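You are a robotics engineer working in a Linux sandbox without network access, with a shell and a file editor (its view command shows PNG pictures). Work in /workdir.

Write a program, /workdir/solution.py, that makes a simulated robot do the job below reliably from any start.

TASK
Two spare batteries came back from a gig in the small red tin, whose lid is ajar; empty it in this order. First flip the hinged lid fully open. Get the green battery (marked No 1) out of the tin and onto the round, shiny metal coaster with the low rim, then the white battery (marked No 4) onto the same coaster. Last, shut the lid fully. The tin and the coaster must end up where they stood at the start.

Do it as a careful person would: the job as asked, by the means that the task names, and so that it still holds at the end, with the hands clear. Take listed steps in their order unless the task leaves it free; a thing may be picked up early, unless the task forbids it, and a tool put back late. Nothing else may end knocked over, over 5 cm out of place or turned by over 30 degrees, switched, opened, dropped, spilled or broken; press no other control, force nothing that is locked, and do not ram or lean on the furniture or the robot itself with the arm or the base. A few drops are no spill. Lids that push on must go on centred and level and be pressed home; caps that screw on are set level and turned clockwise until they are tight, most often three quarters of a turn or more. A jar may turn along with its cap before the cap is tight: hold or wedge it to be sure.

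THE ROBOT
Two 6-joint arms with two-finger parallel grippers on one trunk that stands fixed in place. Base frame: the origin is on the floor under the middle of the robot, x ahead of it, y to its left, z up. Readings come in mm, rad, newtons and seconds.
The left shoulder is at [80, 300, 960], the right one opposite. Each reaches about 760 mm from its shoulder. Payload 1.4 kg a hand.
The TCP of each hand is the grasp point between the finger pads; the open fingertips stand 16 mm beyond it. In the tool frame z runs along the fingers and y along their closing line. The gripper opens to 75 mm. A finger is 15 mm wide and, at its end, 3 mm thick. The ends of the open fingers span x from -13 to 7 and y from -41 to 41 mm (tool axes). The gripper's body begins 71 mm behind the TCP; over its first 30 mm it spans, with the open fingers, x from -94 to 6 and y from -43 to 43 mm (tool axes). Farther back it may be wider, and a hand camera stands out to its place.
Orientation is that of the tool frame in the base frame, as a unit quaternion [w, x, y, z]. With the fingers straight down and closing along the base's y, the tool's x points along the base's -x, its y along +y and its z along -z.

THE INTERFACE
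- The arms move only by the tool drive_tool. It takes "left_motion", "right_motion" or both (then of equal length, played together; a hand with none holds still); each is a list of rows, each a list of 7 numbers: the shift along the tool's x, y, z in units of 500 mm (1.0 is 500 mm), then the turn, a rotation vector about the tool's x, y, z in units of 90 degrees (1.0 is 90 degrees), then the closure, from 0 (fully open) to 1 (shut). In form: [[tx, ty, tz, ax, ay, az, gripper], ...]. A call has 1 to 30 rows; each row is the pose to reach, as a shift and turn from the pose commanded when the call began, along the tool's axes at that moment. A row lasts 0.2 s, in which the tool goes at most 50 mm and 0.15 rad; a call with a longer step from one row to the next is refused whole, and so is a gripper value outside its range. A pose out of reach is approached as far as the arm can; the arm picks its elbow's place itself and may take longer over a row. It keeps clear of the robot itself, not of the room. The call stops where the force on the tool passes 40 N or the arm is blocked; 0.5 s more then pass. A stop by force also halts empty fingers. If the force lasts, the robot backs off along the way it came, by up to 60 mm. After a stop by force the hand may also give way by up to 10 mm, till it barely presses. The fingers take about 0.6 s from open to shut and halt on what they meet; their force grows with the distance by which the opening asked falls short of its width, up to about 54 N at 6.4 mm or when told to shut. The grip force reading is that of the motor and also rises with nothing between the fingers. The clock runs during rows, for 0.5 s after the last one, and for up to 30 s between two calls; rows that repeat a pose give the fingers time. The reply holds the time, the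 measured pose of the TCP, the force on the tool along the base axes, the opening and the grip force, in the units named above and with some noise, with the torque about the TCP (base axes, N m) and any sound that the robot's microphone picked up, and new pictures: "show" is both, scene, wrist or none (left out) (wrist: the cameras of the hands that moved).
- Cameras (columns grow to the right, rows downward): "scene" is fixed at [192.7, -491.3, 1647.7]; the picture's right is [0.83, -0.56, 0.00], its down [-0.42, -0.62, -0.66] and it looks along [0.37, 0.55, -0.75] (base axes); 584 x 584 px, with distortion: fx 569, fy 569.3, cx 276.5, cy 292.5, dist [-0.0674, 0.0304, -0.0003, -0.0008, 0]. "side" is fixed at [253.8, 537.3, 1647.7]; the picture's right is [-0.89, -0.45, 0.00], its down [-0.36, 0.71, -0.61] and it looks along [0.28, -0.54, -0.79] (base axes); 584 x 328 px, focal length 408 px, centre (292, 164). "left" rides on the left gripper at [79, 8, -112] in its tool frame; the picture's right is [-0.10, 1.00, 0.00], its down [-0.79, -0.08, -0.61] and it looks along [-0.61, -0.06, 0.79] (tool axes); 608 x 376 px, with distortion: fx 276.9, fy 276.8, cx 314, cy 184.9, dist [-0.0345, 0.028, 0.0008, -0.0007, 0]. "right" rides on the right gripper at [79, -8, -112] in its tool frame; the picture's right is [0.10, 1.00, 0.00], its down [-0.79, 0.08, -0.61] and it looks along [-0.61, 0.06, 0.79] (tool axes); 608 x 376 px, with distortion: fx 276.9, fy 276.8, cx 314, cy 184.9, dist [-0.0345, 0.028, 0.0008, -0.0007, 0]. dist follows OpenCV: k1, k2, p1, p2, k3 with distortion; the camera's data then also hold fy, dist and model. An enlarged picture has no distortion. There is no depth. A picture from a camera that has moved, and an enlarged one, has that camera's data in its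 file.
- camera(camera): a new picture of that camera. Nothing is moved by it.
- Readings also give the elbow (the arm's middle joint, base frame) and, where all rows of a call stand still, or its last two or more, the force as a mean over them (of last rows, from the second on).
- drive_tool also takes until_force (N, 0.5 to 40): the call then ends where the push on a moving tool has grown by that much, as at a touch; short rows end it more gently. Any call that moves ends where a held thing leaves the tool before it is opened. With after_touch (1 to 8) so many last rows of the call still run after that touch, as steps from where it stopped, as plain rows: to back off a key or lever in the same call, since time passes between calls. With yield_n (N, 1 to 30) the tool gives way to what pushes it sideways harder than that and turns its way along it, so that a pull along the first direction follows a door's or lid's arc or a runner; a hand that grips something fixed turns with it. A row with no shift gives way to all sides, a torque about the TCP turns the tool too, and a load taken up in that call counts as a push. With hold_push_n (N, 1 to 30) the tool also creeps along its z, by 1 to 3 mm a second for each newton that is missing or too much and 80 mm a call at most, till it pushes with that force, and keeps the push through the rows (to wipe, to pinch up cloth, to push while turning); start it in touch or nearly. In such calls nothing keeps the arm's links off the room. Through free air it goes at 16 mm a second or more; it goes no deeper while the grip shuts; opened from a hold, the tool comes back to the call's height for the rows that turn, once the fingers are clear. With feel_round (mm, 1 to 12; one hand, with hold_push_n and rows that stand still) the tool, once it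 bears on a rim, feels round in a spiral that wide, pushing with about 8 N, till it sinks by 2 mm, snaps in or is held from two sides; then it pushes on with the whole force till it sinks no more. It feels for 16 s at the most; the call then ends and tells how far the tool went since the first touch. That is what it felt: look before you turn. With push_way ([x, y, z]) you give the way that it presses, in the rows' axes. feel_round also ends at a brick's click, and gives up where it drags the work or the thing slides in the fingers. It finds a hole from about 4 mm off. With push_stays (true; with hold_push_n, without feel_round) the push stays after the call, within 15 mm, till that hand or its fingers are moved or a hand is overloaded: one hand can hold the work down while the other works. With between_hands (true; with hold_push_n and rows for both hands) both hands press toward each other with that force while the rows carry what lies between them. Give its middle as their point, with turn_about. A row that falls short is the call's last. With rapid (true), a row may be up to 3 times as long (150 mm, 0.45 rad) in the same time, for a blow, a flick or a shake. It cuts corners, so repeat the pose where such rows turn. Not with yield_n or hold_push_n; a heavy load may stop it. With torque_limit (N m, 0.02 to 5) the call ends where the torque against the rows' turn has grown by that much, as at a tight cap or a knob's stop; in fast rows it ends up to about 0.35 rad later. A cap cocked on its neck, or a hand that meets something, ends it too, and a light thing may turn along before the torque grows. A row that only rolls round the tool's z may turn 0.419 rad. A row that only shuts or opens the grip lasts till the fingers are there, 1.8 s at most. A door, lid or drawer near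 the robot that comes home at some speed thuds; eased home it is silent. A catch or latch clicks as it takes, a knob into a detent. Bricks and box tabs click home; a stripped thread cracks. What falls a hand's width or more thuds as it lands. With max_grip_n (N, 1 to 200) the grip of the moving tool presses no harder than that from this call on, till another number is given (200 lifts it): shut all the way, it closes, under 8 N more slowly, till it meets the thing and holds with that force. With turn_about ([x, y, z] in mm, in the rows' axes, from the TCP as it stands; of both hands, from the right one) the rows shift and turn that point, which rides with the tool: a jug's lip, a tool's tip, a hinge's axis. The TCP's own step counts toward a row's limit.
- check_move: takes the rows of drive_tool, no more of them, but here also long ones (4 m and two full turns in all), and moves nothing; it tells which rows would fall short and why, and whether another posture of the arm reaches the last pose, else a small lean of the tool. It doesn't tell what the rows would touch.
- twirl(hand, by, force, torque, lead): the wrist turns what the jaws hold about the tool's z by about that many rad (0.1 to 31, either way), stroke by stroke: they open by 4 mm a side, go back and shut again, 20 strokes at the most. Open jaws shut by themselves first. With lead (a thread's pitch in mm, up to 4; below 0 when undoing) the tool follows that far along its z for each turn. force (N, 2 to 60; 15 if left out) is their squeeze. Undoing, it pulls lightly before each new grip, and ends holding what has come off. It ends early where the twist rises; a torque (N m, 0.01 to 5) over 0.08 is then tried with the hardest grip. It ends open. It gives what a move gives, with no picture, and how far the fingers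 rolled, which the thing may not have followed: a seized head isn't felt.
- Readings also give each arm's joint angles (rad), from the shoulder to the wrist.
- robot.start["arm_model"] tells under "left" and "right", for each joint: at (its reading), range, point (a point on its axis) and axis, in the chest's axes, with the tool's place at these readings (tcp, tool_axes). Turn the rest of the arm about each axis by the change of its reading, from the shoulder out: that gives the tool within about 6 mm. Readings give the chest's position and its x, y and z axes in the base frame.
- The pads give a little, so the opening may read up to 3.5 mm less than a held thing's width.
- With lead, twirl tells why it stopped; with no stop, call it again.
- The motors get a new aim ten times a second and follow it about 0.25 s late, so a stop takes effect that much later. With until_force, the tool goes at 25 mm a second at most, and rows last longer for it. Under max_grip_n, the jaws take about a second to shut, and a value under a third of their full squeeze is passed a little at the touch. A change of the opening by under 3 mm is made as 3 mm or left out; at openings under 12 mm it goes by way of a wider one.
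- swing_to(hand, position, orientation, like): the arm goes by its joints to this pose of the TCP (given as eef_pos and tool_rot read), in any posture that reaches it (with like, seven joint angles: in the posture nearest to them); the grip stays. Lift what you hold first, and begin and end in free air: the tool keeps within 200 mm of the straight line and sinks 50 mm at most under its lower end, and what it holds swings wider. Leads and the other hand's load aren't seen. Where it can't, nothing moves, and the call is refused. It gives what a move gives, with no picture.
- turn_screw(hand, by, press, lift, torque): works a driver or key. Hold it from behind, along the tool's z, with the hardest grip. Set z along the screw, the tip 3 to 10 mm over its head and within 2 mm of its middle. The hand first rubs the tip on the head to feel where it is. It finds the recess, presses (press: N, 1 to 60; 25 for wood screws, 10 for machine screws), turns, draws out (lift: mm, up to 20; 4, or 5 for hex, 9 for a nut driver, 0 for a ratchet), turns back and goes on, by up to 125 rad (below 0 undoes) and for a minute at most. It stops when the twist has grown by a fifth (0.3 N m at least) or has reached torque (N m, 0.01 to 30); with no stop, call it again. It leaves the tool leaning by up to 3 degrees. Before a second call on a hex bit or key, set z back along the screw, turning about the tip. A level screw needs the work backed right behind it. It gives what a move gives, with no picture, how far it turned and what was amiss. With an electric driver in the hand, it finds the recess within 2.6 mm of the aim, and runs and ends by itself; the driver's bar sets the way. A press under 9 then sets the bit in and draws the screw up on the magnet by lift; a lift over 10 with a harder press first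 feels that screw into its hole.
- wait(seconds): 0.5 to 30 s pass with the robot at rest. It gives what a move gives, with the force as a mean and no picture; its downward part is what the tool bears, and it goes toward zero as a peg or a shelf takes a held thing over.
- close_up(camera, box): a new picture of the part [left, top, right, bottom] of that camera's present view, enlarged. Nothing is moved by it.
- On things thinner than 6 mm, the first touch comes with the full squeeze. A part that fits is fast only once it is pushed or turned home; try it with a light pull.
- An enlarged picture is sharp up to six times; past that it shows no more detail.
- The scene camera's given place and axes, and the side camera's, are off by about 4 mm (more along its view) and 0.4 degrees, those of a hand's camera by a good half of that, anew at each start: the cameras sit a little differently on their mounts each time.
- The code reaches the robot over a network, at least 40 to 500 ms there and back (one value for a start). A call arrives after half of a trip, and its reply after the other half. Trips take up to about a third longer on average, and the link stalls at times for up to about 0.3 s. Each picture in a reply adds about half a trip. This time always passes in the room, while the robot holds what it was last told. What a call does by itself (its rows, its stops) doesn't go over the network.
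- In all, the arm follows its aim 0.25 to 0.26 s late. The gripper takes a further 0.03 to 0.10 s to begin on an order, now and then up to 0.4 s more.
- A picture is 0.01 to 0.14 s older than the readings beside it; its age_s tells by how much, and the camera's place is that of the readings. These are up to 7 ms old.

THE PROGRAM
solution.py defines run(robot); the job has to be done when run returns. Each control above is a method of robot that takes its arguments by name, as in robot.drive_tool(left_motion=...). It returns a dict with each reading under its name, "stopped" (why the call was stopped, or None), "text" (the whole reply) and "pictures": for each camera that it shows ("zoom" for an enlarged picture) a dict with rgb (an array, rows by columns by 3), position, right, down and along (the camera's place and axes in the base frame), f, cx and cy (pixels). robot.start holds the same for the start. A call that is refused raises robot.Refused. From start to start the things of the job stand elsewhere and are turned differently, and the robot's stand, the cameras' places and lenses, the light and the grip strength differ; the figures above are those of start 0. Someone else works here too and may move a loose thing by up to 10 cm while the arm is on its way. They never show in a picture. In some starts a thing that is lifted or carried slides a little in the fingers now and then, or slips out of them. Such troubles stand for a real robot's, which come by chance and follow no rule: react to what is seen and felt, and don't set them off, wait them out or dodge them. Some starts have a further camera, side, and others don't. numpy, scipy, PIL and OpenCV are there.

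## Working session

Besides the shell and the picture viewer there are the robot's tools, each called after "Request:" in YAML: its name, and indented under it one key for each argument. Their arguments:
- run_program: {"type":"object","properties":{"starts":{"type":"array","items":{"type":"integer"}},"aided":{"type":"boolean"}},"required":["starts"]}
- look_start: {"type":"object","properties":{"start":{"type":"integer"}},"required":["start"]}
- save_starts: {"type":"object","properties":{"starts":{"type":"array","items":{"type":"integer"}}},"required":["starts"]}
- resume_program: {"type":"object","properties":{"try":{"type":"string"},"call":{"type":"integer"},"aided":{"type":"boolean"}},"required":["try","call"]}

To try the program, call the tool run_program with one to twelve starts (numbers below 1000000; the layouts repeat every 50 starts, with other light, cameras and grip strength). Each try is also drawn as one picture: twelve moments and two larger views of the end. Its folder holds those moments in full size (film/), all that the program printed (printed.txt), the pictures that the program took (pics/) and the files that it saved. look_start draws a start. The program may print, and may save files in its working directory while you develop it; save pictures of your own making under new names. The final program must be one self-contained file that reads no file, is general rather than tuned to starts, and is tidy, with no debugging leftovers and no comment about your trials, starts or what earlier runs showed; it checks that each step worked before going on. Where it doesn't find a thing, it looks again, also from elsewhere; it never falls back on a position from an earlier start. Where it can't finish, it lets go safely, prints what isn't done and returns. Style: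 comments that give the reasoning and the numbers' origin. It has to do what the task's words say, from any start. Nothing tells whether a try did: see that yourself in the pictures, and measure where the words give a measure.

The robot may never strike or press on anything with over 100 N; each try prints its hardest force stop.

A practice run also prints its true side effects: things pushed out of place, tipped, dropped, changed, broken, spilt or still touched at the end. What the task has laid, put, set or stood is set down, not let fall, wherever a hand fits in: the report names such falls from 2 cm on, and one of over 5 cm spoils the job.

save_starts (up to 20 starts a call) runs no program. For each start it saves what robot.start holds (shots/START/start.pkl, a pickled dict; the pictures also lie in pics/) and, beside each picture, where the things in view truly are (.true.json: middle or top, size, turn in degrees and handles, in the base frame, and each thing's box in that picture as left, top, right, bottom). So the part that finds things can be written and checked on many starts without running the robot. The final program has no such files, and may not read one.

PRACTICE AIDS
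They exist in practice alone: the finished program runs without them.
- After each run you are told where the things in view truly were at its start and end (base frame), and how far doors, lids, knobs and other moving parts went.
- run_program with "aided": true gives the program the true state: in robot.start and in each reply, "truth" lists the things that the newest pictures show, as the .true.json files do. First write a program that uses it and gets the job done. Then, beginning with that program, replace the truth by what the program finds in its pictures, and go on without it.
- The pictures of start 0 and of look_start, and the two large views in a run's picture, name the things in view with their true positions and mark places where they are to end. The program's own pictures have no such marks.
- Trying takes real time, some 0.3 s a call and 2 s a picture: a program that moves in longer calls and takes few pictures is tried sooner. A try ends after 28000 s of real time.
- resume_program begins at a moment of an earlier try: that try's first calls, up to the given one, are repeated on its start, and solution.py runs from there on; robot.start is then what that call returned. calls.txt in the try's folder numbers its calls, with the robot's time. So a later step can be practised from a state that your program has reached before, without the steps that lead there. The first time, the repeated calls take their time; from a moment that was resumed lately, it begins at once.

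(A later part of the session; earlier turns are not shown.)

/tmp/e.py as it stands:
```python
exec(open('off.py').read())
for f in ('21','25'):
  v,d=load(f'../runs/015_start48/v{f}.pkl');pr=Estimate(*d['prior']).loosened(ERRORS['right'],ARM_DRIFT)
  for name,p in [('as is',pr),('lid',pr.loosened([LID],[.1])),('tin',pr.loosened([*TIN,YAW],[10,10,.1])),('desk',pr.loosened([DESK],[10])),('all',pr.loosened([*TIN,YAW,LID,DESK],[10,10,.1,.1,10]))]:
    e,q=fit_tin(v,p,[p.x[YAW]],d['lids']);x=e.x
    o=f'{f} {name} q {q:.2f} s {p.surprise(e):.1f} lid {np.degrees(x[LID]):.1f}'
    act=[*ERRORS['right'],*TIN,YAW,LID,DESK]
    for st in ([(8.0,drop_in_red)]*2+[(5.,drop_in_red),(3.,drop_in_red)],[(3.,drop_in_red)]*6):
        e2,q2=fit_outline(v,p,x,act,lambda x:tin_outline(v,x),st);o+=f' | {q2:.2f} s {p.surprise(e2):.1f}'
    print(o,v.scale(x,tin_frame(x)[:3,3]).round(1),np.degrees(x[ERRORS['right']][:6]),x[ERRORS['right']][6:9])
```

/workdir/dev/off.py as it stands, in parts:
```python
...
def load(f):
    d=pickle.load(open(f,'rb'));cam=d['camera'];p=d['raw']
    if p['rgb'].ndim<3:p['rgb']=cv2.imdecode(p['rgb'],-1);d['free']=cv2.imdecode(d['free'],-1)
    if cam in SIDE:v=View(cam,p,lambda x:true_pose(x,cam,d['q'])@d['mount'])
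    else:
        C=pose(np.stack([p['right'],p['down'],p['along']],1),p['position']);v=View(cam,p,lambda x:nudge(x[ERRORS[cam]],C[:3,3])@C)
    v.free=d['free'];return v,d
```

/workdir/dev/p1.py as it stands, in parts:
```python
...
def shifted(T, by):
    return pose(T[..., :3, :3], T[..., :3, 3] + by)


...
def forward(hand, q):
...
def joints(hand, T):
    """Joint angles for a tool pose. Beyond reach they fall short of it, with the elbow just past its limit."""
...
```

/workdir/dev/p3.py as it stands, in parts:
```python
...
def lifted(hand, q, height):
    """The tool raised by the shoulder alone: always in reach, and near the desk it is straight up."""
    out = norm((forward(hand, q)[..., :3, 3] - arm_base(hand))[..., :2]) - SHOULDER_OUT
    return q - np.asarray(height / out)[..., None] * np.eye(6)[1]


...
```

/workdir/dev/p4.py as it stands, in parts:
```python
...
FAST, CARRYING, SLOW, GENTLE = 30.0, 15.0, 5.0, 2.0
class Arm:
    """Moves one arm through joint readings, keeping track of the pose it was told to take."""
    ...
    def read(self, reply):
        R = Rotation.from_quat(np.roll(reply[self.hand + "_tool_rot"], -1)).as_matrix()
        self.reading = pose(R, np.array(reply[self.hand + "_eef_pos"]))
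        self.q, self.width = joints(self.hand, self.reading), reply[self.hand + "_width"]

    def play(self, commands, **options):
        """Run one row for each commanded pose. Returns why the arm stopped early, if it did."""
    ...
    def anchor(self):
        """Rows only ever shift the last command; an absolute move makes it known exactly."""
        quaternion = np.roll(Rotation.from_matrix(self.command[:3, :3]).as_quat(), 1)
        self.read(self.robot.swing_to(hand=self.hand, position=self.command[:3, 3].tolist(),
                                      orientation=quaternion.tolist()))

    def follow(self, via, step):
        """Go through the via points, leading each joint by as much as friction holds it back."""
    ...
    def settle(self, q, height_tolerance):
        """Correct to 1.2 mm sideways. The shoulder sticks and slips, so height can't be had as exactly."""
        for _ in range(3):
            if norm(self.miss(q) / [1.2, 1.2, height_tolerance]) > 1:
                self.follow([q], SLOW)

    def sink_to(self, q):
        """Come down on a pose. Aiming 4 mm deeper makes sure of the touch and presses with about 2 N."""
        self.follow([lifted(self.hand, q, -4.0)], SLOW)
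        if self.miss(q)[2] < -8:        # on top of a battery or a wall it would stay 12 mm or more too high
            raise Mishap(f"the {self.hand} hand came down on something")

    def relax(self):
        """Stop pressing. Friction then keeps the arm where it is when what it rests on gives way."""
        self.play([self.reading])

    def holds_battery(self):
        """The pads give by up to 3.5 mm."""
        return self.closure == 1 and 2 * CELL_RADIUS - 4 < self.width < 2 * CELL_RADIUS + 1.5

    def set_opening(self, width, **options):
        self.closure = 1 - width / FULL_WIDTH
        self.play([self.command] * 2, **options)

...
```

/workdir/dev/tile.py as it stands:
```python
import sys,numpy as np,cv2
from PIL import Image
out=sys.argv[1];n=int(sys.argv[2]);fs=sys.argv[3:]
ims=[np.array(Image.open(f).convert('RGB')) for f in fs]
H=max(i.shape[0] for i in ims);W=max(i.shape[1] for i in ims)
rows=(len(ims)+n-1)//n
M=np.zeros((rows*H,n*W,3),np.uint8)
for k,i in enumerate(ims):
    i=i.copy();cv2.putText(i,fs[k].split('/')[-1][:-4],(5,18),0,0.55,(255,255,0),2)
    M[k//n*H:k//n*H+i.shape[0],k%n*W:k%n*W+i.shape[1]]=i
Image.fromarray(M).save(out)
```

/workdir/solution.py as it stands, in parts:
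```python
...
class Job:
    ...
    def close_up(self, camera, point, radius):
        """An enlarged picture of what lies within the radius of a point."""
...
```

```bash
cd /workdir/dev; for s in 101 135 148 110; do echo == $s; grep "^LAY\|^PICK\|TRUE\|Trying" ../runs/025_start$s/printed.txt | cut -c1-130 | sed 's/  */ /g'; done
```

```text
== 101
Trying again: the tin was not seen where it was expected
PICK green cost 8.7 w 20.0 at [613.2 111.5 951.7]
LAY green cost 4.0 at [590. -28.9 941.4] yaw -15 twist 0 slope -3
PICK green cost 4.9 w 32.0 at [559.8 -20.4 948.1]
LAY green cost 11.7 at [772. -89. 947.9] yaw 50 twist -45 slope 0
 [43] TRUE move [-13. -32. 948.] R35 y50 coaster [777. -55.]
 [44] TRUE open [-13. -31. 948.] R34 y50 coaster [777. -55.]
 [45] TRUE open [-13. -31. 948.] R34 y50 coaster [777. -55.]
 [46] TRUE move [-13. -31. 948.] R34 y50 coaster [777. -55.]
 [47] TRUE move [ -1. -18. 948.] R18 y51 coaster [777. -55.]
 [48] TRUE move [ -1. -18. 948.] R18 y51 coaster [777. -55.]
 [49] TRUE move [ -1. -18. 948.] R18 y51 coaster [777. -55.]
PICK white cost 5.0 w 20.0 at [642.8 88.3 950.1]
LAY white cost 3.5 at [588.1 -4.5 939.8] yaw 0 twist 0 slope 0
PICK white cost 2.6 w 32.0 at [560.1 -2.3 948.9]
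LAY white cost 12.1 at [755. -66. 948.2] yaw 50 twist -45 slope -3
 [73] TRUE move [ -1. -18. 948.] R18 y51 [-29. -10. 949.] R31 y46 coaster [777. -55.]
 [74] TRUE open [ -1. -18. 948.] R18 y51 [-27. -11. 948.] R29 y50 coaster [777. -55.]
 [75] TRUE open [ -1. -18. 948.] R18 y51 [-26. -11. 948.] R28 y49 coaster [777. -55.]
 [76] TRUE move [ -1. -18. 948.] R18 y51 [-26. -11. 948.] R28 y49 coaster [777. -55.]
 [77] TRUE move [ -1. -18. 948.] R18 y51 [-17. 0. 948.] R17 y48 coaster [777. -55.]
 [78] TRUE move [ -1. -18. 948.] R18 y51 [-16. 0. 948.] R16 y48 coaster [777. -55.]
 [79] TRUE move [ -1. -18. 948.] R18 y51 [-16. 0. 948.] R16 y48 coaster [777. -55.]
== 135
PICK green cost 6.0 w 20.0 at [611.3 109. 951.3]
LAY green cost 3.7 at [594.2 -7.1 940.2] yaw -15 twist 0 slope -0
Trying again: the coaster was not seen where it was expected
PICK green cost 5.0 w 32.0 at [563.2 1.8 948.3]
LAY green cost 10.5 at [751.9 -40.7 949.6] yaw 46 twist -40 slope -3
 [36] TRUE move [-12. -30. 949.] R32 y43 coaster [764. -7.]
 [37] TRUE open [ -8. -32. 948.] R33 y48 coaster [764. -7.]
 [38] TRUE open [ -8. -33. 948.] R34 y48 coaster [764. -7.]
 [39] TRUE move [ -7. -32. 948.] R33 y48 coaster [764. -7.]
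 [40] TRUE move [ 3. -22. 948.] R22 y44 coaster [764. -7.]
 [41] TRUE move [ 3. -22. 948.] R22 y44 coaster [764. -7.]
 [42] TRUE move [ 3. -22. 948.] R22 y44 coaster [764. -7.]
PICK white cost 4.2 w 20.0 at [624. 86.8 951.3]
LAY white cost 2.7 at [590.9 -6.9 940.1] yaw -15 twist 0 slope -0
PICK white cost 5.0 w 32.0 at [564.7 0.3 948.6]
LAY white cost 8.4 at [737. -22.2 948.4] yaw 46 twist -40 slope -0
 [67] TRUE move [ 3. -22. 948.] R22 y44 [-23. -10. 948.] R25 y45 coaster [765. -7.]
 [68] TRUE open [ 2. -22. 948.] R22 y44 [-23. -10. 948.] R25 y46 coaster [766. -7.]
 [69] TRUE open [ 2. -22. 948.] R22 y44 [-23. -10. 948.] R25 y46 coaster [766. -7.]
 [70] TRUE move [ 2. -22. 948.] R22 y44 [-23. -10. 948.] R25 y46 coaster [766. -7.]
 [71] TRUE move [ 2. -22. 948.] R22 y44 [-17. -3. 948.] R17 y47 coaster [766. -7.]
 [72] TRUE move [ 2. -22. 948.] R22 y44 [-16. -2. 948.] R16 y47 coaster [766. -7.]
 [73] TRUE move [ 2. -22. 948.] R22 y44 [-16. -2. 948.] R16 y47 coaster [766. -7.]
== 148
PICK green cost 5.4 w 20.0 at [610.6 111.8 950. ]
LAY green cost 4.0 at [595.4 4.7 940.6] yaw 0 twist -12 slope -3
PICK green cost 4.9 w 32.0 at [566.1 1.7 947.5]
LAY green cost 14.0 at [757.1 -23. 948. ] yaw 55 twist -45 slope -3
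 [33] TRUE move [-11. -33. 949.] R35 y51 coaster [767. 9.]
 [34] TRUE open [-10. -32. 948.] R34 y56 coaster [767. 9.]
 [35] TRUE open [-10. -32. 948.] R34 y55 coaster [767. 9.]
 [36] TRUE move [ -9. -32. 948.] R33 y55 coaster [767. 9.]
 [37] TRUE move [ -2. -20. 948.] R20 y58 coaster [767. 9.]
 [38] TRUE move [ -2. -20. 948.] R20 y58 coaster [767. 9.]
 [39] TRUE move [ -2. -20. 948.] R20 y58 coaster [767. 9.]
PICK white cost 4.6 w 20.0 at [626.2 89.3 950.4]
LAY white cost 3.5 at [594.9 4.7 940.5] yaw 0 twist 0 slope -3
PICK white cost 4.9 w 32.0 at [569.1 6.5 947.4]
LAY white cost 12.0 at [738.5 -1.2 947.2] yaw 56 twist -45 slope 0
 [63] TRUE move [ -2. -20. 948.] R20 y58 [-29. -12. 948.] R31 y55 coaster [767. 9.]
 [64] TRUE open [ -2. -20. 948.] R20 y58 [-29. -12. 948.] R31 y55 coaster [767. 9.]
 [65] TRUE open [ -2. -20. 948.] R20 y58 [-29. -12. 948.] R31 y55 coaster [767. 9.]
 [66] TRUE move [ -2. -20. 948.] R20 y58 [-29. -12. 948.] R31 y55 coaster [767. 9.]
 [67] TRUE move [ -2. -20. 948.] R20 y58 [-20. 1. 948.] R20 y57 coaster [767. 9.]
 [68] TRUE move [ -2. -20. 948.] R20 y58 [-20. 1. 948.] R20 y57 coaster [767. 9.]
 [69] TRUE move [ -2. -20. 948.] R20 y58 [-20. 1. 948.] R20 y57 coaster [767. 9.]
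== 110
PICK green cost 9.4 w 20.0 at [602.6 15.6 951.3]
LAY green cost 2.9 at [ 672.6 -146.1 941. ] yaw 15 twist 0 slope 0
PICK green cost 2.6 w 32.0 at [ 646.8 -151.3 950.1]
LAY green cost 8.0 at [ 754.1 -172.5 949.9] yaw 36 twist -26 slope -6
 [31] TRUE move [-17. -29. 949.] R34 y32 coaster [ 775. -147.]
 [32] TRUE open [-15. -28. 948.] R32 y34 coaster [ 775. -147.]
 [33] TRUE open [-15. -28. 948.] R32 y34 coaster [ 775. -147.]
 [34] TRUE move [-15. -28. 948.] R32 y34 coaster [ 775. -147.]
 [35] TRUE move [ -4. -21. 948.] R21 y34 coaster [ 775. -147.]
 [36] TRUE move [ -4. -21. 948.] R21 y34 coaster [ 775. -147.]
 [37] TRUE move [ -4. -21. 948.] R21 y34 coaster [ 775. -147.]
PICK white cost 6.1 w 24.0 at [626.7 -7.4 951.3]
LAY white cost 11.5 at [ 747.4 -138.8 952.3] yaw 44 twist -26 slope -6
 [51] TRUE move [ -4. -21. 948.] R21 y34 [-21. 4. 951.] R21 y42 coaster [ 775. -147.]
 [52] TRUE open [ -2. -23. 948.] R23 y35 [-10. -9. 948.] R13 y220 coaster [ 775. -147.]
 [53] TRUE move [ -2. -23. 948.] R23 y35 [-10. -9. 948.] R13 y220 coaster [ 775. -147.]
```

```bash
cd /workdir/dev; cut -c1-170 ../runs/025_start110/printed.txt | awk '/^PICK white/{n=34} n>0{print;n--}' | sed 's/  */ /g'; grep PLAN ../runs/025_start110/printed.txt; python3 tile.py /tmp/a.png 3 ../runs/025_start110/d5[0-3]_* ../runs/025_start110/d6[67]_*
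```

```text
PICK white cost 6.1 w 24.0 at [626.7 -7.4 951.3]
 open 24.0 -> 23.9 t 190.0
 right to [630.4 -7.6 993.1] miss [ 0.3 1.1 -0.2] w 23.9 t 195.3 F [-4.0, -2.8, -1.0]
 [48] fit tin right q 0.94 s 1.6 tin [614.4 3.8] yaw -40.0 lid 114.0 co [ 769.6 -144.4] desk 934.0 0.1s
 right to [632. -8.8 992.5] miss [ 1. -0.1 -1.2] w 23.9 t 197.2 F [-0.3, 0.6, 1.3]
 right to [632.7 -8.4 958.6] miss [-0.9 -1. -4.5] w 23.9 t 200.2 F [5.6, 4.5, 3.3]
 open 0.0 -> 13.2 t 201.9
 right to [632. -8.8 992.5] miss [1. 0.4 4.3] w 13.2 t 205.2 F [0.7, 0.3, -1.5]
LAY white cost 11.5 at [ 747.4 -138.8 952.3] yaw 44 twist -26 slope -6
 right to [ 746.7 -143.3 1004.2] miss [1.8 0.5 0.7] w 13.2 t 209.5 F [-6.8, -0.9, 0.5]
 [49] fit coaster right q 0.71 s 1.6 tin [614.4 3.8] yaw -40.1 lid 113.9 co [ 769.9 -144.3] desk 934.0 0.1s
 right to [ 747.9 -142.5 1005.5] miss [ 1. -0.5 1. ] w 13.2 t 211.4 F [-6.3, -2.1, -0.6]
 [50] fit coaster right q 0.86 s 1.4 tin [614.4 3.8] yaw -40.1 lid 113.9 co [ 770.1 -144.2] desk 933.9 0.1s
 right to [ 748.4 -140.6 1005.5] miss [-0.4 -0.4 1.8] w 13.2 t 213.2 F [-9.3, -2.6, -0.7]
 right to [ 749.8 -140.3 971.6] miss [-3.4 -0.4 -2.9] w 13.2 t 216.2 F [2.3, 0.9, 0.9]
 [51] TRUE move [ -4. -21. 948.] R21 y34 [-21. 4. 951.] R21 y42 coaster [ 775. -147.]
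 open 16.3 -> 16.1 t 218.4
 [52] TRUE open [ -2. -23. 948.] R23 y35 [-10. -9. 948.] R13 y220 coaster [ 775. -147.]
 right to [ 748.4 -140.6 1005.5] miss [ 0.9 -0.2 7.2] w 16.1 t 223.0 F [2.8, 0.2, 0.0]
 [53] TRUE move [ -2. -23. 948.] R23 y35 [-10. -9. 948.] R13 y220 coaster [ 775. -147.]
 right to [ 660.9 -145.3 1053.8] miss [0.7 0.1 5.7] w 75.0 t 227.4 F [6.8, 3.8, 2.0]
 [54] fit coaster right q 1.00 s 1.3 tin [614.4 3.8] yaw -40.1 lid 113.9 co [ 767.8 -143.9] desk 933.9 0.0s
 [55] green 0.78 coaster [ 765.6 -167.4 948.9] yaw 36 true [ 773. -170. 948.] 0.2s
 [56] white 0.72 coaster [ 757.1 -153.6 948.9] yaw 40 true [ 765. -156. 948.] 0.3s
 right to [ 658. -144.5 1053.7] miss [0.6 1. 3.7] w 75.0 t 230.1 F [3.6, 1.4, 0.8]
 [57] fit coaster right q 1.00 s 0.3 tin [614.4 3.8] yaw -40.1 lid 113.9 co [ 767.8 -143.9] desk 933.9 0.0s
 [58] green 0.77 coaster [ 765.7 -167.5 948.9] yaw 36 true [ 773. -170. 948.] 0.2s
 [59] white 0.72 coaster [ 757.4 -153.9 948.9] yaw 41 true [ 765. -156. 948.] 0.4s
Done: lay the white battery on the coaster
 right to [ 338.1 -298. 1060. ] miss [ 1. -0.2 -1.2] w 75.0 t 236.6 F [2.9, 1.7, 1.9]
 left to [ 428. 300.2 1060. ] miss [1.7 0.3 1.3] w 75.0 t 240.8 F [3.4, -0.2, 0.1]
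 left to [ 523.5 31.4 1077. ] miss [-0.3 1.3 0.4] w 75.0 t 247.7 F [-3.9, 4.7, -2.7]
 [60] fit tin left q 1.00 s 1.5 tin [615. 2.5] yaw -38.3 lid 114.0 co [ 768.2 -144.8] desk 934.8 0.1s
 open 0.0 -> 0.4 t 253.9
PLAN right 50/-8 -> right 50/21 1.7s
PLAN right 43/21 -> right 43/21 1.0s
PLAN right 50/-8 -> right 50/-8 1.1s
```

View /tmp/a.png

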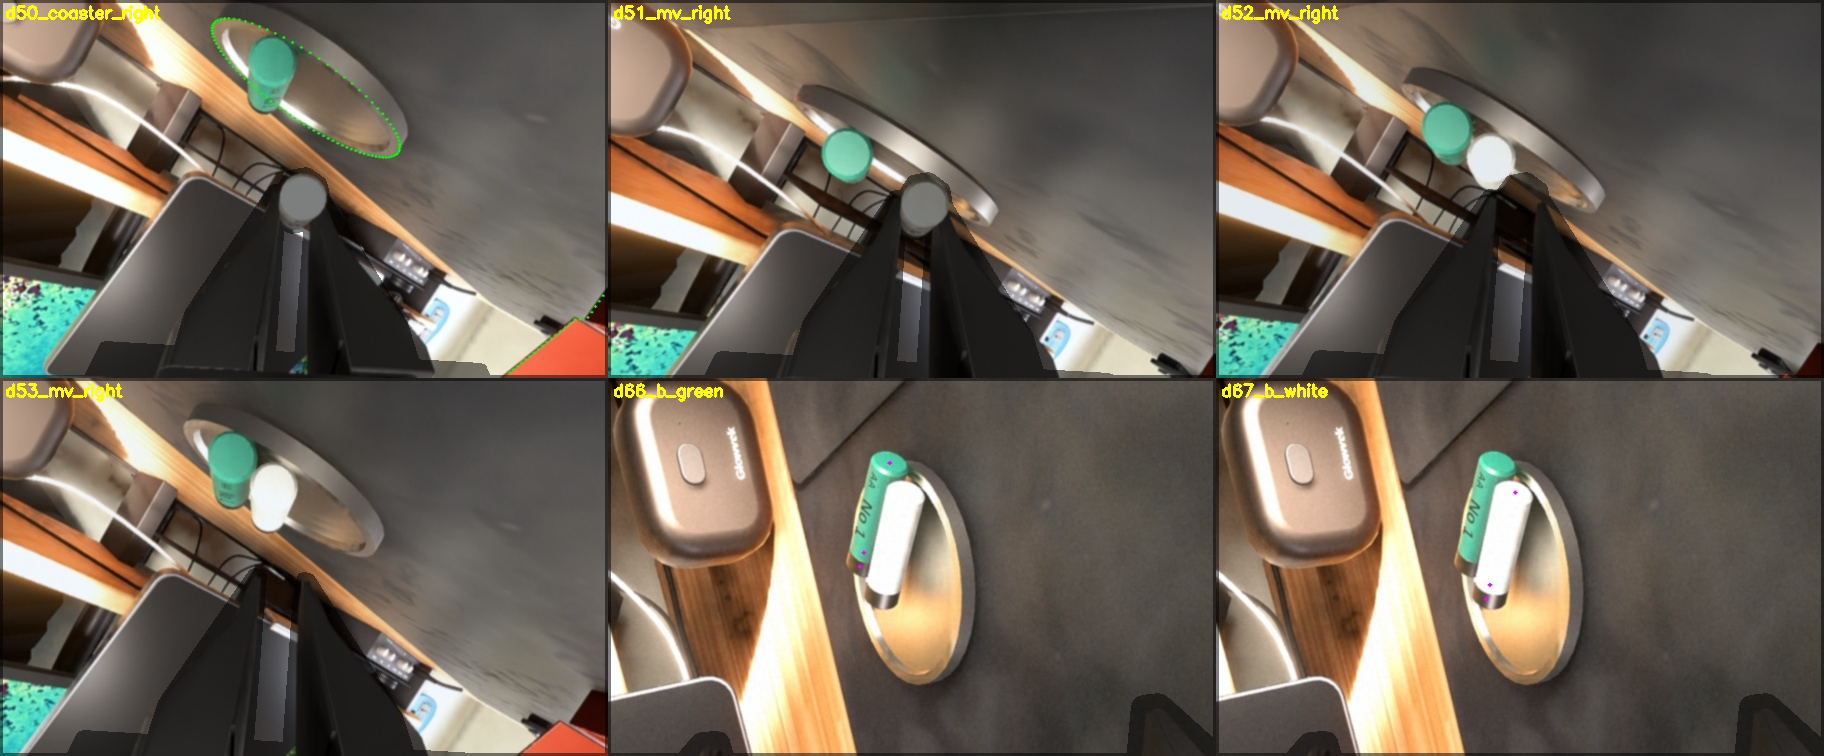

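```bash
cd /workdir/runs/025_start110; python3 - <<'EOF'
import json,glob
for f in sorted(glob.glob('pics/*.json'))[-48:-20]:
    if 'true' in f:continue
    d=json.load(open(f));print(f,d['position'],d['along'],d.get('cx'),d.get('cy'),d['f'])
EOF
tail -48 calls.txt | head -14
```

```text
pics/017_zoom.json [532.9, -149.6, 1175.3] [0.0619, 0.6982, -0.7132] 309.4 403.2 652.1
pics/023_zoom.json [417.1, -30.2, 1037.7] [0.9796, -0.1081, -0.169] 284.3 336.8 497.0
pics/025_zoom.json [418.8, -32.6, 1037.8] [0.9792, -0.1157, -0.1666] 283.7 334.5 492.7
pics/032_zoom.json [500.3, 39.1, 1054.2] [0.9797, -0.1221, -0.1592] 373.0 221.3 329.3
pics/034_zoom.json [502.6, 42.1, 1052.9] [0.9798, -0.121, -0.1591] 358.9 214.5 317.4
pics/037_zoom.json [503.5, 42.6, 1052.8] [0.9798, -0.1207, -0.1591] 355.6 212.5 314.6
pics/041_zoom.json [457.9, 3.2, 1135.8] [0.7383, -0.2841, -0.6117] 301.4 360.4 530.3
pics/043_zoom.json [458.1, 2.3, 1139.0] [0.7407, -0.2905, -0.6058] 307.3 363.5 537.1
pics/046_zoom.json [558.4, -103.0, 1129.9] [0.7195, -0.4703, -0.511] 311.7 412.7 652.1
pics/048_zoom.json [457.3, 3.4, 1137.9] [0.7347, -0.2859, -0.6152] 302.4 362.9 535.3
pics/052_zoom.json [467.6, 10.5, 990.7] [0.9977, 0.051, 0.0446] 331.7 245.7 363.2
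pics/068_zoom.json [540.7, -212.0, 1126.7] [0.4802, 0.5739, -0.6633] 284.4 -18.1 651.2
pics/069_zoom.json [540.7, -212.0, 1126.6] [0.4802, 0.5739, -0.6634] 484.1 440.5 651.0
pics/071_zoom.json [540.7, -212.0, 1126.6] [0.4801, 0.5739, -0.6634] 296.9 345.1 509.2
pics/073_zoom.json [572.5, -215.4, 1134.9] [0.608, 0.5438, -0.5787] 297.4 405.5 652.1
pics/076_zoom.json [543.5, -211.7, 1118.8] [0.4668, 0.5684, -0.6775] 305.7 -25.3 630.6
pics/077_zoom.json [543.5, -211.7, 1118.9] [0.4668, 0.5685, -0.6775] 509.3 424.3 626.6
pics/078_zoom.json [543.5, -211.7, 1118.9] [0.4668, 0.5685, -0.6774] 318.7 335.1 494.1
pics/087_zoom.json [616.9, -265.9, 993.4] [0.8114, 0.5839, 0.0273] 245.2 266.3 476.9
pics/089_zoom.json [615.9, -268.7, 997.6] [0.8172, 0.5758, 0.0256] 237.5 272.4 482.2
pics/093_zoom.json [619.9, -269.7, 974.2] [0.8149, 0.5796, -0.0061] 283.6 213.5 434.6
pics/096_zoom.json [619.4, -268.8, 974.0] [0.8145, 0.5801, -0.0062] 286.1 213.4 433.4
pics/100_zoom.json [621.1, -269.3, 974.5] [0.8157, 0.5784, 0.0004] 282.1 215.7 432.5
pics/102_zoom.json [602.1, -279.2, 974.5] [0.8185, 0.5746, -0.0048] 285.7 214.1 460.9
pics/107_zoom.json [623.6, -268.1, 975.4] [0.8177, 0.5756, -0.0098] 281.6 212.4 429.0
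pics/109_zoom.json [614.8, -271.9, 971.4] [0.8189, 0.5736, -0.0189] 290.5 200.9 440.3
pics/112_zoom.json [615.0, -272.5, 995.9] [0.8152, 0.5785, 0.0293] 246.9 275.3 442.6
pics/114_zoom.json [574.2, -217.2, 1132.4] [0.6002, 0.5367, -0.593] 316.4 404.6 642.4
104 197.2 s drive_tool
105 200.2 s drive_tool
106 201.9 s drive_tool
107 205.2 s drive_tool
108 209.5 s drive_tool
109 209.7 s close_up
110 211.4 s drive_tool
111 211.6 s close_up
112 213.2 s drive_tool
113 216.2 s drive_tool
114 216.3 s close_up
115 217.3 s drive_tool
116 218.4 s drive_tool
117 218.6 s close_up
```

```bash
cd /workdir/runs/025_start110; python3 - <<'EOF'
import json,glob
import numpy as np
for f in sorted(glob.glob('pics/1[01][0-9]_zoom.json')+glob.glob('pics/1[2-4][0-9]_zoom.json')):
    d=json.load(open(f));print(f,d['position'],d['along'],d['right'],d.get('cx'),d.get('cy'),d['f'])
EOF
```

```text
pics/100_zoom.json [621.1, -269.3, 974.5] [0.8157, 0.5784, 0.0004] [-0.4917, 0.6939, -0.526] 282.1 215.7 432.5
pics/102_zoom.json [602.1, -279.2, 974.5] [0.8185, 0.5746, -0.0048] [-0.4929, 0.6979, -0.5197] 285.7 214.1 460.9
pics/107_zoom.json [623.6, -268.1, 975.4] [0.8177, 0.5756, -0.0098] [-0.4947, 0.6938, -0.5234] 281.6 212.4 429.0
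pics/109_zoom.json [614.8, -271.9, 971.4] [0.8189, 0.5736, -0.0189] [-0.4985, 0.6946, -0.5186] 290.5 200.9 440.3
pics/112_zoom.json [615.0, -272.5, 995.9] [0.8152, 0.5785, 0.0293] [-0.4765, 0.6985, -0.5339] 246.9 275.3 442.6
pics/114_zoom.json [574.2, -217.2, 1132.4] [0.6002, 0.5367, -0.593] [-0.6171, -0.1609, -0.7703] 316.4 404.6 642.4
pics/116_zoom.json [572.1, -214.8, 1134.9] [0.6038, 0.5341, -0.5916] [-0.6129, -0.1634, -0.7731] 311.7 400.7 648.1
pics/119_zoom.json [504.0, -90.5, 1139.0] [0.3085, 0.6725, -0.6727] [-0.6683, -0.35, -0.6564] 314.9 357.3 526.9
pics/121_zoom.json [571.4, -218.6, 1135.2] [0.6065, 0.5399, -0.5837] [-0.6108, -0.1536, -0.7767] 307.0 398.6 656.5
pics/123_zoom.json [504.1, -93.0, 1139.0] [0.3095, 0.6727, -0.6721] [-0.6705, -0.347, -0.6558] 313.9 358.9 528.6
pics/127_zoom.json [492.7, -18.2, 992.6] [0.9967, 0.064, 0.0486] [-0.0634, 0.9979, -0.0152] 279.0 208.7 308.1
pics/134_zoom.json [648.3, -241.5, 991.2] [0.6839, 0.7185, 0.1268] [-0.5606, 0.6287, -0.5389] 295.5 244.9 360.5
pics/137_zoom.json [650.9, -240.5, 991.4] [0.6791, 0.7221, 0.1324] [-0.557, 0.6242, -0.5479] 295.7 241.6 356.0
pics/140_zoom.json [657.0, -238.2, 964.6] [0.682, 0.7229, 0.1103] [-0.5676, 0.6183, -0.5436] 309.4 249.3 367.7
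pics/143_zoom.json [656.8, -238.7, 970.4] [0.6822, 0.722, 0.1153] [-0.5628, 0.6193, -0.5475] 299.3 249.1 366.8
pics/147_zoom.json [651.2, -239.0, 987.1] [0.6809, 0.7228, 0.118] [-0.5629, 0.6194, -0.5472] 280.0 250.2 369.3
pics/149_zoom.json [574.9, -215.3, 1131.3] [0.6026, 0.5358, -0.5914] [-0.6152, -0.1602, -0.772] 319.9 402.9 644.1
```

```bash
cd /workdir/runs; python3 - <<'EOF'
import json,glob,os
import numpy as np
for r in sorted(glob.glob('025_*')+glob.glob('022_*')):
    calls=[l.split() for l in open(r+'/calls.txt') if l[0].isdigit()]
    names={int(c[0]):c[3] for c in calls}
    pics={int(os.path.basename(f)[:3]):json.load(open(f)) for f in glob.glob(r+'/pics/*_zoom.json')}
    ks=sorted(pics)
    for a,b in zip(ks,ks[1:]):
        A,B=pics[a],pics[b]
        if b-a in(3,4) and A['position'][2]<990 and abs(A['position'][0]-B['position'][0])<3:
            print(r,a,b,A['position'],np.round(np.array(B['position'])-A['position'],1),round(B['along'][2]-A['along'][2],4))
EOF
```

```text
022_start1 119 122 [651.5, -210.0, 984.4] [  0.4   0.4 -21.9] -0.0301
022_start1 169 173 [504.8, 112.4, 984.6] [  2.7   1.1 -24.3] -0.036
025_start101 124 127 [653.7, -213.1, 983.6] [  1.1   1.6 -21.1] -0.0285
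025_start101 127 130 [654.8, -211.5, 962.5] [0.4 0.4 0. ] 0.0042
025_start101 130 134 [655.2, -211.1, 962.5] [ 0.4 -0.3  0.9] 0.0025
025_start101 210 213 [628.7, -181.1, 966.3] [ 0.7 -0.5  1.3] 0.0047
025_start101 213 216 [629.4, -181.6, 967.6] [0.1 0.1 1. ] 0.0002
025_start110 93 96 [619.9, -269.7, 974.2] [-0.5  0.9 -0.2] -0.0001
025_start110 96 100 [619.4, -268.8, 974.0] [ 1.7 -0.5  0.5] 0.0066
025_start110 109 112 [614.8, -271.9, 971.4] [ 0.2 -0.6 24.5] 0.0482
025_start110 140 143 [657.0, -238.2, 964.6] [-0.2 -0.5  5.8] 0.005
025_start135 110 114 [632.3, -152.4, 961.2] [0.4 0.2 2.6] 0.0043
025_start135 114 117 [632.7, -152.2, 963.8] [ 1.4 -0.5  3.2] 0.0053
025_start135 195 198 [619.9, -130.8, 966.1] [0.8 0.2 0.4] 0.0051
025_start135 198 202 [620.7, -130.6, 966.5] [-0.3 -0.8  1.8] 0.0006
025_start148 110 113 [660.9, -158.8, 958.1] [0.4 0.2 0. ] 0.003
025_start148 113 117 [661.3, -158.6, 958.1] [ 1.3 -0.5  1.6] 0.0098
025_start148 192 196 [642.0, -138.6, 987.3] [ -0.8   0.6 -18.4] -0.0286
025_start148 196 199 [641.2, -138.0, 968.9] [0.  0.3 0.6] 0.0024
025_start148 199 202 [641.2, -137.7, 969.5] [ 1.  -0.4  0.8] 0.0047
025_start148 213 216 [641.0, -142.9, 984.5] [ -0.2 -11.5 147.8] -0.5883
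```

```bash
cd /workdir/dev; cat > e7.py <<'EOF'

def run(robot):
    np.set_printoptions(suppress=True,precision=1,linewidth=200)
    arm=Arm(robot,'right');arm.closure=1.0;q0=arm.q;p0=arm.reading[:3,3]
    def st(tag,look=False):
        print(tag,arm.reading[:3,3]-p0,np.round(np.degrees(arm.q-q0),2).tolist(),arm.width)
        if look:
            p=robot.close_up(camera='right',box=[180,120,450,330]);th=p['truth'];th=th['things'] if isinstance(th,dict) else th
            print([(k['centre'],k['yaw']) for k in th if 'battery' in k['name']])
    R=arm.reading[:3,:3]
    def up(zs,g=1):
        r=robot.drive_tool(right_motion=[[*(R.T@[0,0,z]/500),0,0,0,g] for z in zs]);arm.read(r);print('F',r['right_force'])
    MODE
EOF
sed 's/    MODE/    for k in range(8):up([2]);st(2*k+2)\n    up([0,0],1-16.3\/75);st("open",True)/' e7.py > /tmp/e.py; cat p1.py p2.py p3.py p4.py /tmp/e.py > ../solution.py
```

```text
(no output)
```

Request:
resume_program:
  try: "025_start110"
  call: 114
  aided: true

```text
start 110: the program ran to its end; ended at 225 s after 10 calls; force stops 1, the hardest at 40 N; side effects: coaster is still touched; picture: runs/026_start110/film.png
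truly, at the start (base frame, mm): pick tin lid middle [621.0, 1.0, 971.0], turned to 29.6 degrees (shut 0.0, open 115.0); rechargeable battery middle [608.0, 10.0, 942.0], turned -90.0 degrees; metal coaster middle [775.0, -147.0, 937.0], turned 172.0 degrees; rechargeable battery middle [633.0, -10.0, 942.0], turned -90.0 degrees; keypad full stop key middle [620.0, 288.0, 946.0], slid to -0.0 (shut 0.0, open 2.0); keypad zero key middle [620.0, 316.0, 946.0], slid to -0.0 (shut 0.0, open 2.0); clear key middle [620.0, 269.0, 946.0], slid to -0.0 (shut 0.0, open 2.0); right arrow key middle [620.0, 349.0, 946.0], slid to -0.0 (shut 0.0, open 2.0); down arrow key middle [620.0, 368.0, 946.0], slid to -0.0 (shut 0.0, open 2.0); left arrow key middle [620.0, 386.0, 946.0], slid to -0.0 (shut 0.0, open 2.0); keypad two key middle [640.0, 306.0, 947.0], slid to -0.0 (shut 0.0, open 2.0); keypad three key middle [640.0, 288.0, 947.0], slid to -0.0 (shut 0.0, open 2.0); keypad one key middle [640.0, 325.0, 947.0], slid to -0.0 (shut 0.0, open 2.0); keypad enter key middle [640.0, 269.0, 947.0], slid to -0.0 (shut 0.0, open 2.0); right control key middle [620.0, 416.0, 946.0], slid to -0.0 (shut 0.0, open 2.0); up arrow key middle [640.0, 368.0, 947.0], slid to -0.0 (shut 0.0, open 2.0)
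truly, at the end (base frame, mm): pick tin lid middle [650.0, 36.0, 987.0], turned to 114.3 degrees (shut 0.0, open 115.0); rechargeable battery middle [771.0, -168.0, 948.0], turned -56.0 degrees; metal coaster middle [775.0, -147.0, 937.0], turned 172.0 degrees; rechargeable battery middle [754.0, -146.0, 948.0], turned -48.0 degrees; desk mat middle [682.0, 13.0, 932.0], turned -90.0 degrees; speaker key middle [904.0, -238.0, 973.0], slid to -0.0 (shut 0.0, open 2.0); desk middle [873.0, -16.0, 889.0], slid to 0.1 (shut 0.0, open 170.0); pick tin middle [620.0, 0.0, 943.0], turned -40.0 degrees; small speaker middle [928.0, -240.0, 965.0], turned -94.0 degrees; earbud case middle [886.0, -294.0, 1058.0], turned -90.0 degrees; keypad full stop key middle [620.0, 288.0, 946.0], slid to -0.0 (shut 0.0, open 2.0); keypad zero key middle [620.0, 316.0, 946.0], slid to -0.0 (shut 0.0, open 2.0); clear key middle [620.0, 269.0, 946.0], slid to -0.0 (shut 0.0, open 2.0); right arrow key middle [620.0, 349.0, 946.0], slid to -0.0 (shut 0.0, open 2.0); down arrow key middle [620.0, 368.0, 946.0], slid to -0.0 (shut 0.0, open 2.0); tablet middle [889.0, 9.0, 1091.0], turned -90.0 degrees
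truly, parts that move: pick tin lid turns from 0 (shut) to 115 (open) degrees: 29.6 at the start, 29.6 to 114.3 on the way, 114.3 at the end; keypad full stop key slides from 0 (shut) to 2 (open) mm: -0 at the start, -0 to -0 on the way, -0 at the end; keypad zero key slides from 0 (shut) to 2 (open) mm: -0 at the start, -0 to -0 on the way, -0 at the end; clear key slides from 0 (shut) to 2 (open) mm: -0 at the start, -0 to -0 on the way, -0 at the end; right arrow key slides from 0 (shut) to 2 (open) mm: -0 at the start, -0 to -0 on the way, -0 at the end; down arrow key slides from 0 (shut) to 2 (open) mm: -0 at the start, -0 to -0 on the way, -0 at the end; left arrow key slides from 0 (shut) to 2 (open) mm: -0 at the start, -0 to -0 on the way, -0 at the end; keypad two key slides from 0 (shut) to 2 (open) mm: -0 at the start, -0 to -0 on the way, -0 at the end
F [-9.3, -1.8, -0.7]
2 [-1.4 -0.2 -0.5] [0.0, -0.14, 0.02, 0.56, 0.03, -0.03] 13.2
F [-9.9, -3.1, -1.2]
4 [-2.4 -0.3 -0.5] [0.0, -0.29, 0.1, 0.9, 0.07, 0.02] 13.2
F [-9.4, -1.7, -1.8]
6 [-2.4 -0.1 -0.1] [0.04, 0.39, -1.53, 2.09, -0.03, 0.03] 13.2
F [-12.5, -3.0, -1.7]
8 [-1.2  0.1  6.4] [0.03, 1.21, -4.22, 3.46, 0.01, -0.02] 13.2
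F [-12.6, -3.7, -0.3]
10 [-2.   0.4  5.3] [0.03, 1.79, -5.49, 4.61, 0.14, 0.01] 13.2
F [-11.0, -1.9, -1.4]
12 [-2.8 -0.5  1.5] [-0.02, 2.16, -5.88, 5.29, 0.11, 0.04] 13.2
F [-23.6, -5.9, -4.9]
14 [-3.3 -0.1  1.3] [0.06, 1.57, -4.66, 4.63, -0.06, 0.02] 13.2
F [12.3, 2.4, 0.2]
16 [ -2.8  -0.8 -13.7] [-0.02, 3.39, -5.88, 5.42, 0.0, 0.05] 13.2
F [10.8, 3.1, 1.6]
open [ 2.4 -0.2  2.8] [-0.07, 2.62, -5.88, 3.36, 0.04, -0.05] 16.0
[([771.0, -168.0, 948.0], -56.0), ([754.0, -146.0, 948.0], -48.0)]
```

```bash
cd /workdir/dev; sed 's/    MODE/    print(p0,np.round(np.degrees(q0),2).tolist(),robot.start["right_force"],robot.start["text"][-300:]);up([0,0]);st("still")\n    up([0,0],1-16.3\/75);st("open",True)/' e7.py > /tmp/e.py; cat p1.py p2.py p3.py p4.py /tmp/e.py > ../solution.py
```

```text
(no output)
```

Request:
resume_program:
  try: "025_start110"
  call: 115
  aided: true

```text
start 110: the program ran to its end; ended at 220 s after 3 calls; force stops 0; side effects: none; picture: runs/027_start110/film.png
truly, at the start (base frame, mm): pick tin lid middle [621.0, 1.0, 971.0], turned to 29.6 degrees (shut 0.0, open 115.0); rechargeable battery middle [608.0, 10.0, 942.0], turned -90.0 degrees; metal coaster middle [775.0, -147.0, 937.0], turned 172.0 degrees; rechargeable battery middle [633.0, -10.0, 942.0], turned -90.0 degrees; keypad full stop key middle [620.0, 288.0, 946.0], slid to -0.0 (shut 0.0, open 2.0); keypad zero key middle [620.0, 316.0, 946.0], slid to -0.0 (shut 0.0, open 2.0); clear key middle [620.0, 269.0, 946.0], slid to -0.0 (shut 0.0, open 2.0); right arrow key middle [620.0, 349.0, 946.0], slid to -0.0 (shut 0.0, open 2.0); down arrow key middle [620.0, 368.0, 946.0], slid to -0.0 (shut 0.0, open 2.0); left arrow key middle [620.0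, 386.0, 946.0], slid to -0.0 (shut 0.0, open 2.0); keypad two key middle [640.0, 306.0, 947.0], slid to -0.0 (shut 0.0, open 2.0); keypad three key middle [640.0, 288.0, 947.0], slid to -0.0 (shut 0.0, open 2.0); keypad one key middle [640.0, 325.0, 947.0], slid to -0.0 (shut 0.0, open 2.0); keypad enter key middle [640.0, 269.0, 947.0], slid to -0.0 (shut 0.0, open 2.0); right control key middle [620.0, 416.0, 946.0], slid to -0.0 (shut 0.0, open 2.0); up arrow key middle [640.0, 368.0, 947.0], slid to -0.0 (shut 0.0, open 2.0)
truly, at the end (base frame, mm): pick tin lid middle [650.0, 36.0, 987.0], turned to 114.2 degrees (shut 0.0, open 115.0); rechargeable battery middle [773.0, -169.0, 948.0], turned -55.0 degrees; metal coaster middle [775.0, -147.0, 937.0], turned 172.0 degrees; rechargeable battery middle [764.0, -154.0, 948.0], turned 133.0 degrees; desk mat middle [682.0, 13.0, 932.0], turned -90.0 degrees; speaker key middle [904.0, -238.0, 973.0], slid to -0.0 (shut 0.0, open 2.0); desk middle [873.0, -16.0, 889.0], slid to 0.1 (shut 0.0, open 170.0); pick tin middle [620.0, 0.0, 943.0], turned -40.0 degrees; small speaker middle [928.0, -240.0, 965.0], turned -94.0 degrees; earbud case middle [886.0, -294.0, 1058.0], turned -90.0 degrees; keypad full stop key middle [620.0, 288.0, 946.0], slid to -0.0 (shut 0.0, open 2.0); keypad zero key middle [620.0, 316.0, 946.0], slid to -0.0 (shut 0.0, open 2.0); clear key middle [620.0, 269.0, 946.0], slid to -0.0 (shut 0.0, open 2.0); right arrow key middle [620.0, 349.0, 946.0], slid to -0.0 (shut 0.0, open 2.0); down arrow key middle [620.0, 368.0, 946.0], slid to -0.0 (shut 0.0, open 2.0); tablet middle [889.0, 9.0, 1091.0], turned -90.0 degrees
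truly, parts that move: pick tin lid turns from 0 (shut) to 115 (open) degrees: 29.6 at the start, 29.6 to 114.2 on the way, 114.2 at the end; keypad full stop key slides from 0 (shut) to 2 (open) mm: -0 at the start, -0 to -0 on the way, -0 at the end; keypad zero key slides from 0 (shut) to 2 (open) mm: -0 at the start, -0 to -0 on the way, -0 at the end; clear key slides from 0 (shut) to 2 (open) mm: -0 at the start, -0 to -0 on the way, -0 at the end; right arrow key slides from 0 (shut) to 2 (open) mm: -0 at the start, -0 to -0 on the way, -0 at the end; down arrow key slides from 0 (shut) to 2 (open) mm: -0 at the start, -0 to -0 on the way, -0 at the end; left arrow key slides from 0 (shut) to 2 (open) mm: -0 at the start, -0 to -0 on the way, -0 at the end; keypad two key slides from 0 (shut) to 2 (open) mm: -0 at the start, -0 to -0 on the way, -0 at the end
[ 754.2 -141.   975.9] [12.31, 64.68, 30.42, 20.08, 11.48, -36.68] [2.9, 0.1, 0.8] : 13.2
right_finger_force: 28.1
right_joint angles: [0.215, 1.131, 0.0, 0.527, 0.353, 1.37, -0.641]
right_elbow: [312.9, -245.0, 1071.9]
right joints allow a turn about the tool's z of: [0.175, -1.396]
chest position: [-0.1, 0.1, 960.1]
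chest axes: [[1.0, 0.0, 0.0], [0.0, 1.0, 0.0], [0.0, 0.0, 1.0]]
F [5.1, 1.3, 1.3]
still [ 0.   0.9 -0.1] [0.05, 0.24, -0.49, 0.29, 0.1, -0.01] 13.2
F [-8.2, -2.0, -0.6]
open [-1.1  0.8  5.3] [0.1, -0.04, -1.15, 1.17, -0.09, 0.04] 16.1
[([773.0, -169.0, 948.0], -55.0), ([764.0, -154.0, 948.0], 133.0)]
```

```bash
cd /workdir/dev; cat > e7.py <<'EOF'

def run(robot):
    np.set_printoptions(suppress=True,precision=1,linewidth=200)
    arm=Arm(robot,'right');arm.closure=1.0;p0=arm.reading[:3,3]
    J=lambda r:np.degrees(np.array(r['right_joint angles']))[[0,1,3,4,5,6]]
    j0=J(robot.start);last=[robot.start];rd=arm.read
    def read(r):rd(r);last[0]=r
    arm.read=read
    def st(tag,look=False):
        print(tag,arm.reading[:3,3]-p0,np.round(J(last[0])-j0,2).tolist(),arm.width,last[0]['right_force'])
        if look:
            p=robot.close_up(camera='right',box=[180,120,450,330]);th=p['truth'];th=th['things'] if isinstance(th,dict) else th
            print([(k['centre'],k['yaw']) for k in th if 'battery' in k['name']])
    def sh(mm,n=1):
        q=joints('right',arm.command);arm.play([forward('right',lifted('right',q,mm*(k+1)/n)) for k in range(n)])
    MODE
EOF
sed 's/    MODE/    for k in range(3):arm.read(robot.wait(seconds=1));st("wait")\n    for k in range(3):arm.play([arm.command]*2);st("still")\n    arm.set_opening(16.3);st("open",True)\n    for k in range(3):arm.play([arm.command]*2);st("still")/' e7.py > /tmp/e.py; cat p1.py p2.py p3.py p4.py /tmp/e.py > ../solution.py
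```

```text
(no output)
```

Request:
resume_program:
  try: "025_start110"
  call: 115
  aided: true

```text
start 110: the program ran to its end; ended at 230 s after 11 calls; force stops 0; side effects: coaster is still touched; picture: runs/028_start110/film.png
truly, at the start (base frame, mm): pick tin lid middle [621.0, 1.0, 971.0], turned to 29.6 degrees (shut 0.0, open 115.0); rechargeable battery middle [608.0, 10.0, 942.0], turned -90.0 degrees; metal coaster middle [775.0, -147.0, 937.0], turned 172.0 degrees; rechargeable battery middle [633.0, -10.0, 942.0], turned -90.0 degrees; keypad full stop key middle [620.0, 288.0, 946.0], slid to -0.0 (shut 0.0, open 2.0); keypad zero key middle [620.0, 316.0, 946.0], slid to -0.0 (shut 0.0, open 2.0); clear key middle [620.0, 269.0, 946.0], slid to -0.0 (shut 0.0, open 2.0); right arrow key middle [620.0, 349.0, 946.0], slid to -0.0 (shut 0.0, open 2.0); down arrow key middle [620.0, 368.0, 946.0], slid to -0.0 (shut 0.0, open 2.0); left arrow key middle [620.0, 386.0, 946.0], slid to -0.0 (shut 0.0, open 2.0); keypad two key middle [640.0, 306.0, 947.0], slid to -0.0 (shut 0.0, open 2.0); keypad three key middle [640.0, 288.0, 947.0], slid to -0.0 (shut 0.0, open 2.0); keypad one key middle [640.0, 325.0, 947.0], slid to -0.0 (shut 0.0, open 2.0); keypad enter key middle [640.0, 269.0, 947.0], slid to -0.0 (shut 0.0, open 2.0); right control key middle [620.0, 416.0, 946.0], slid to -0.0 (shut 0.0, open 2.0); up arrow key middle [640.0, 368.0, 947.0], slid to -0.0 (shut 0.0, open 2.0)
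truly, at the end (base frame, mm): pick tin lid middle [650.0, 36.0, 987.0], turned to 114.4 degrees (shut 0.0, open 115.0); rechargeable battery middle [771.0, -168.0, 948.0], turned -56.0 degrees; metal coaster middle [775.0, -147.0, 937.0], turned 172.0 degrees; rechargeable battery middle [758.0, -147.0, 948.0], turned -40.0 degrees; desk mat middle [682.0, 13.0, 932.0], turned -90.0 degrees; speaker key middle [904.0, -238.0, 973.0], slid to -0.0 (shut 0.0, open 2.0); desk middle [873.0, -16.0, 889.0], slid to 0.1 (shut 0.0, open 170.0); pick tin middle [620.0, 0.0, 943.0], turned -40.0 degrees; small speaker middle [928.0, -240.0, 965.0], turned -94.0 degrees; earbud case middle [886.0, -294.0, 1058.0], turned -90.0 degrees; keypad full stop key middle [620.0, 288.0, 946.0], slid to -0.0 (shut 0.0, open 2.0); keypad zero key middle [620.0, 316.0, 946.0], slid to -0.0 (shut 0.0, open 2.0); clear key middle [620.0, 269.0, 946.0], slid to -0.0 (shut 0.0, open 2.0); right arrow key middle [620.0, 349.0, 946.0], slid to -0.0 (shut 0.0, open 2.0); down arrow key middle [620.0, 368.0, 946.0], slid to -0.0 (shut 0.0, open 2.0); tablet middle [889.0, 9.0, 1091.0], turned -90.0 degrees
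truly, parts that move: pick tin lid turns from 0 (shut) to 115 (open) degrees: 29.6 at the start, 29.6 to 114.4 on the way, 114.4 at the end; keypad full stop key slides from 0 (shut) to 2 (open) mm: -0 at the start, -0 to -0 on the way, -0 at the end; keypad zero key slides from 0 (shut) to 2 (open) mm: -0 at the start, -0 to -0 on the way, -0 at the end; clear key slides from 0 (shut) to 2 (open) mm: -0 at the start, -0 to -0 on the way, -0 at the end; right arrow key slides from 0 (shut) to 2 (open) mm: -0 at the start, -0 to -0 on the way, -0 at the end; down arrow key slides from 0 (shut) to 2 (open) mm: -0 at the start, -0 to -0 on the way, -0 at the end; left arrow key slides from 0 (shut) to 2 (open) mm: -0 at the start, -0 to -0 on the way, -0 at the end; keypad two key slides from 0 (shut) to 2 (open) mm: -0 at the start, -0 to -0 on the way, -0 at the end
wait [ 0.   0.9 -0.1] [0.06, 0.0, 0.0, 0.0, 0.0, 0.0] 13.2 [5.1, 1.3, 1.3]
wait [ 0.   0.9 -0.1] [0.06, 0.0, 0.0, 0.0, 0.0, 0.0] 13.2 [4.6, 2.7, 0.7]
wait [ 0.   0.9 -0.1] [0.06, 0.0, 0.11, 0.0, 0.0, 0.0] 13.2 [4.7, 0.7, 0.8]
still [ 0.   0.9 -0.1] [0.06, 0.0, 0.11, 0.0, 0.0, 0.0] 13.2 [4.7, 1.5, 1.0]
still [ 0.   0.9 -0.1] [0.06, 0.0, 0.11, 0.0, 0.0, 0.0] 13.2 [3.9, 0.6, 1.1]
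still [ 0.   0.9 -0.2] [0.06, 0.0, 0.11, 0.0, 0.0, 0.0] 13.2 [5.0, 0.5, 1.0]
open [ 3.4  0.1 -0.2] [0.0, 0.57, -0.4, -1.15, 0.0, 0.0] 16.0 [3.5, 0.6, -0.3]
[([771.0, -168.0, 948.0], -56.0), ([758.0, -147.0, 948.0], -40.0)]
still [3.2 1.  0.1] [0.0, 0.52, -0.29, -1.15, 0.11, 0.0] 16.1 [7.1, 1.4, 0.6]
still [3.2 1.  0.1] [0.0, 0.52, -0.17, -1.15, 0.11, 0.0] 16.1 [7.8, 1.9, 1.4]
still [3.2 1.  0.1] [0.0, 0.52, -0.17, -1.15, 0.11, 0.0] 16.1 [6.7, 1.8, 1.5]
```

```bash
cd /workdir/dev; cat > e8.py <<'EOF'

def run(robot):
    np.set_printoptions(suppress=True,precision=1,linewidth=200)
    arm=Arm(robot,'right');arm.closure=1.0;p0=arm.reading[:3,3]
    J=lambda r:np.degrees(np.array(r['right_joint angles']))[[1,3,4]]
    last=[robot.start];rd=arm.read
    def read(r):rd(r);last[0]=r
    arm.read=read
    T=shifted(arm.reading,np.array([-8,-3,-1.]));q=joints('right',T)
    def bat():
        p=robot.close_up(camera='right',box=[180,120,450,330]);th=p['truth'];th=th['things'] if isinstance(th,dict) else th
        return [k['centre'] for k in th if 'battery' in k['name']][-1]
    arm.follow([lifted('right',q,20)],SLOW);arm.anchor()
    for mode in ['none','full','half']*5:
        arm.follow([lifted('right',q,20)],SLOW);arm.settle(lifted('right',q,20),8)
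        arm.sink_to(q);a=arm.reading[:3,3];ja=J(last[0])
        if mode=='full':arm.relax()
        if mode=='half':arm.play([forward('right',(joints('right',arm.command)+arm.q)/2)])
        b=arm.reading[:3,3];jb=J(last[0])
        arm.set_opening(16.3);c=arm.reading[:3,3];jc=J(last[0])
        print(mode,'at',a-p0,'relax',b-a,jb-ja,'open',c-b,jc-jb,bat())
        arm.set_opening(0,max_grip_n=30);print('      w',arm.width)
        if not arm.holds_battery():break
EOF
cat p1.py p2.py p3.py p4.py e8.py > ../solution.py
```

```text
(no output)
```

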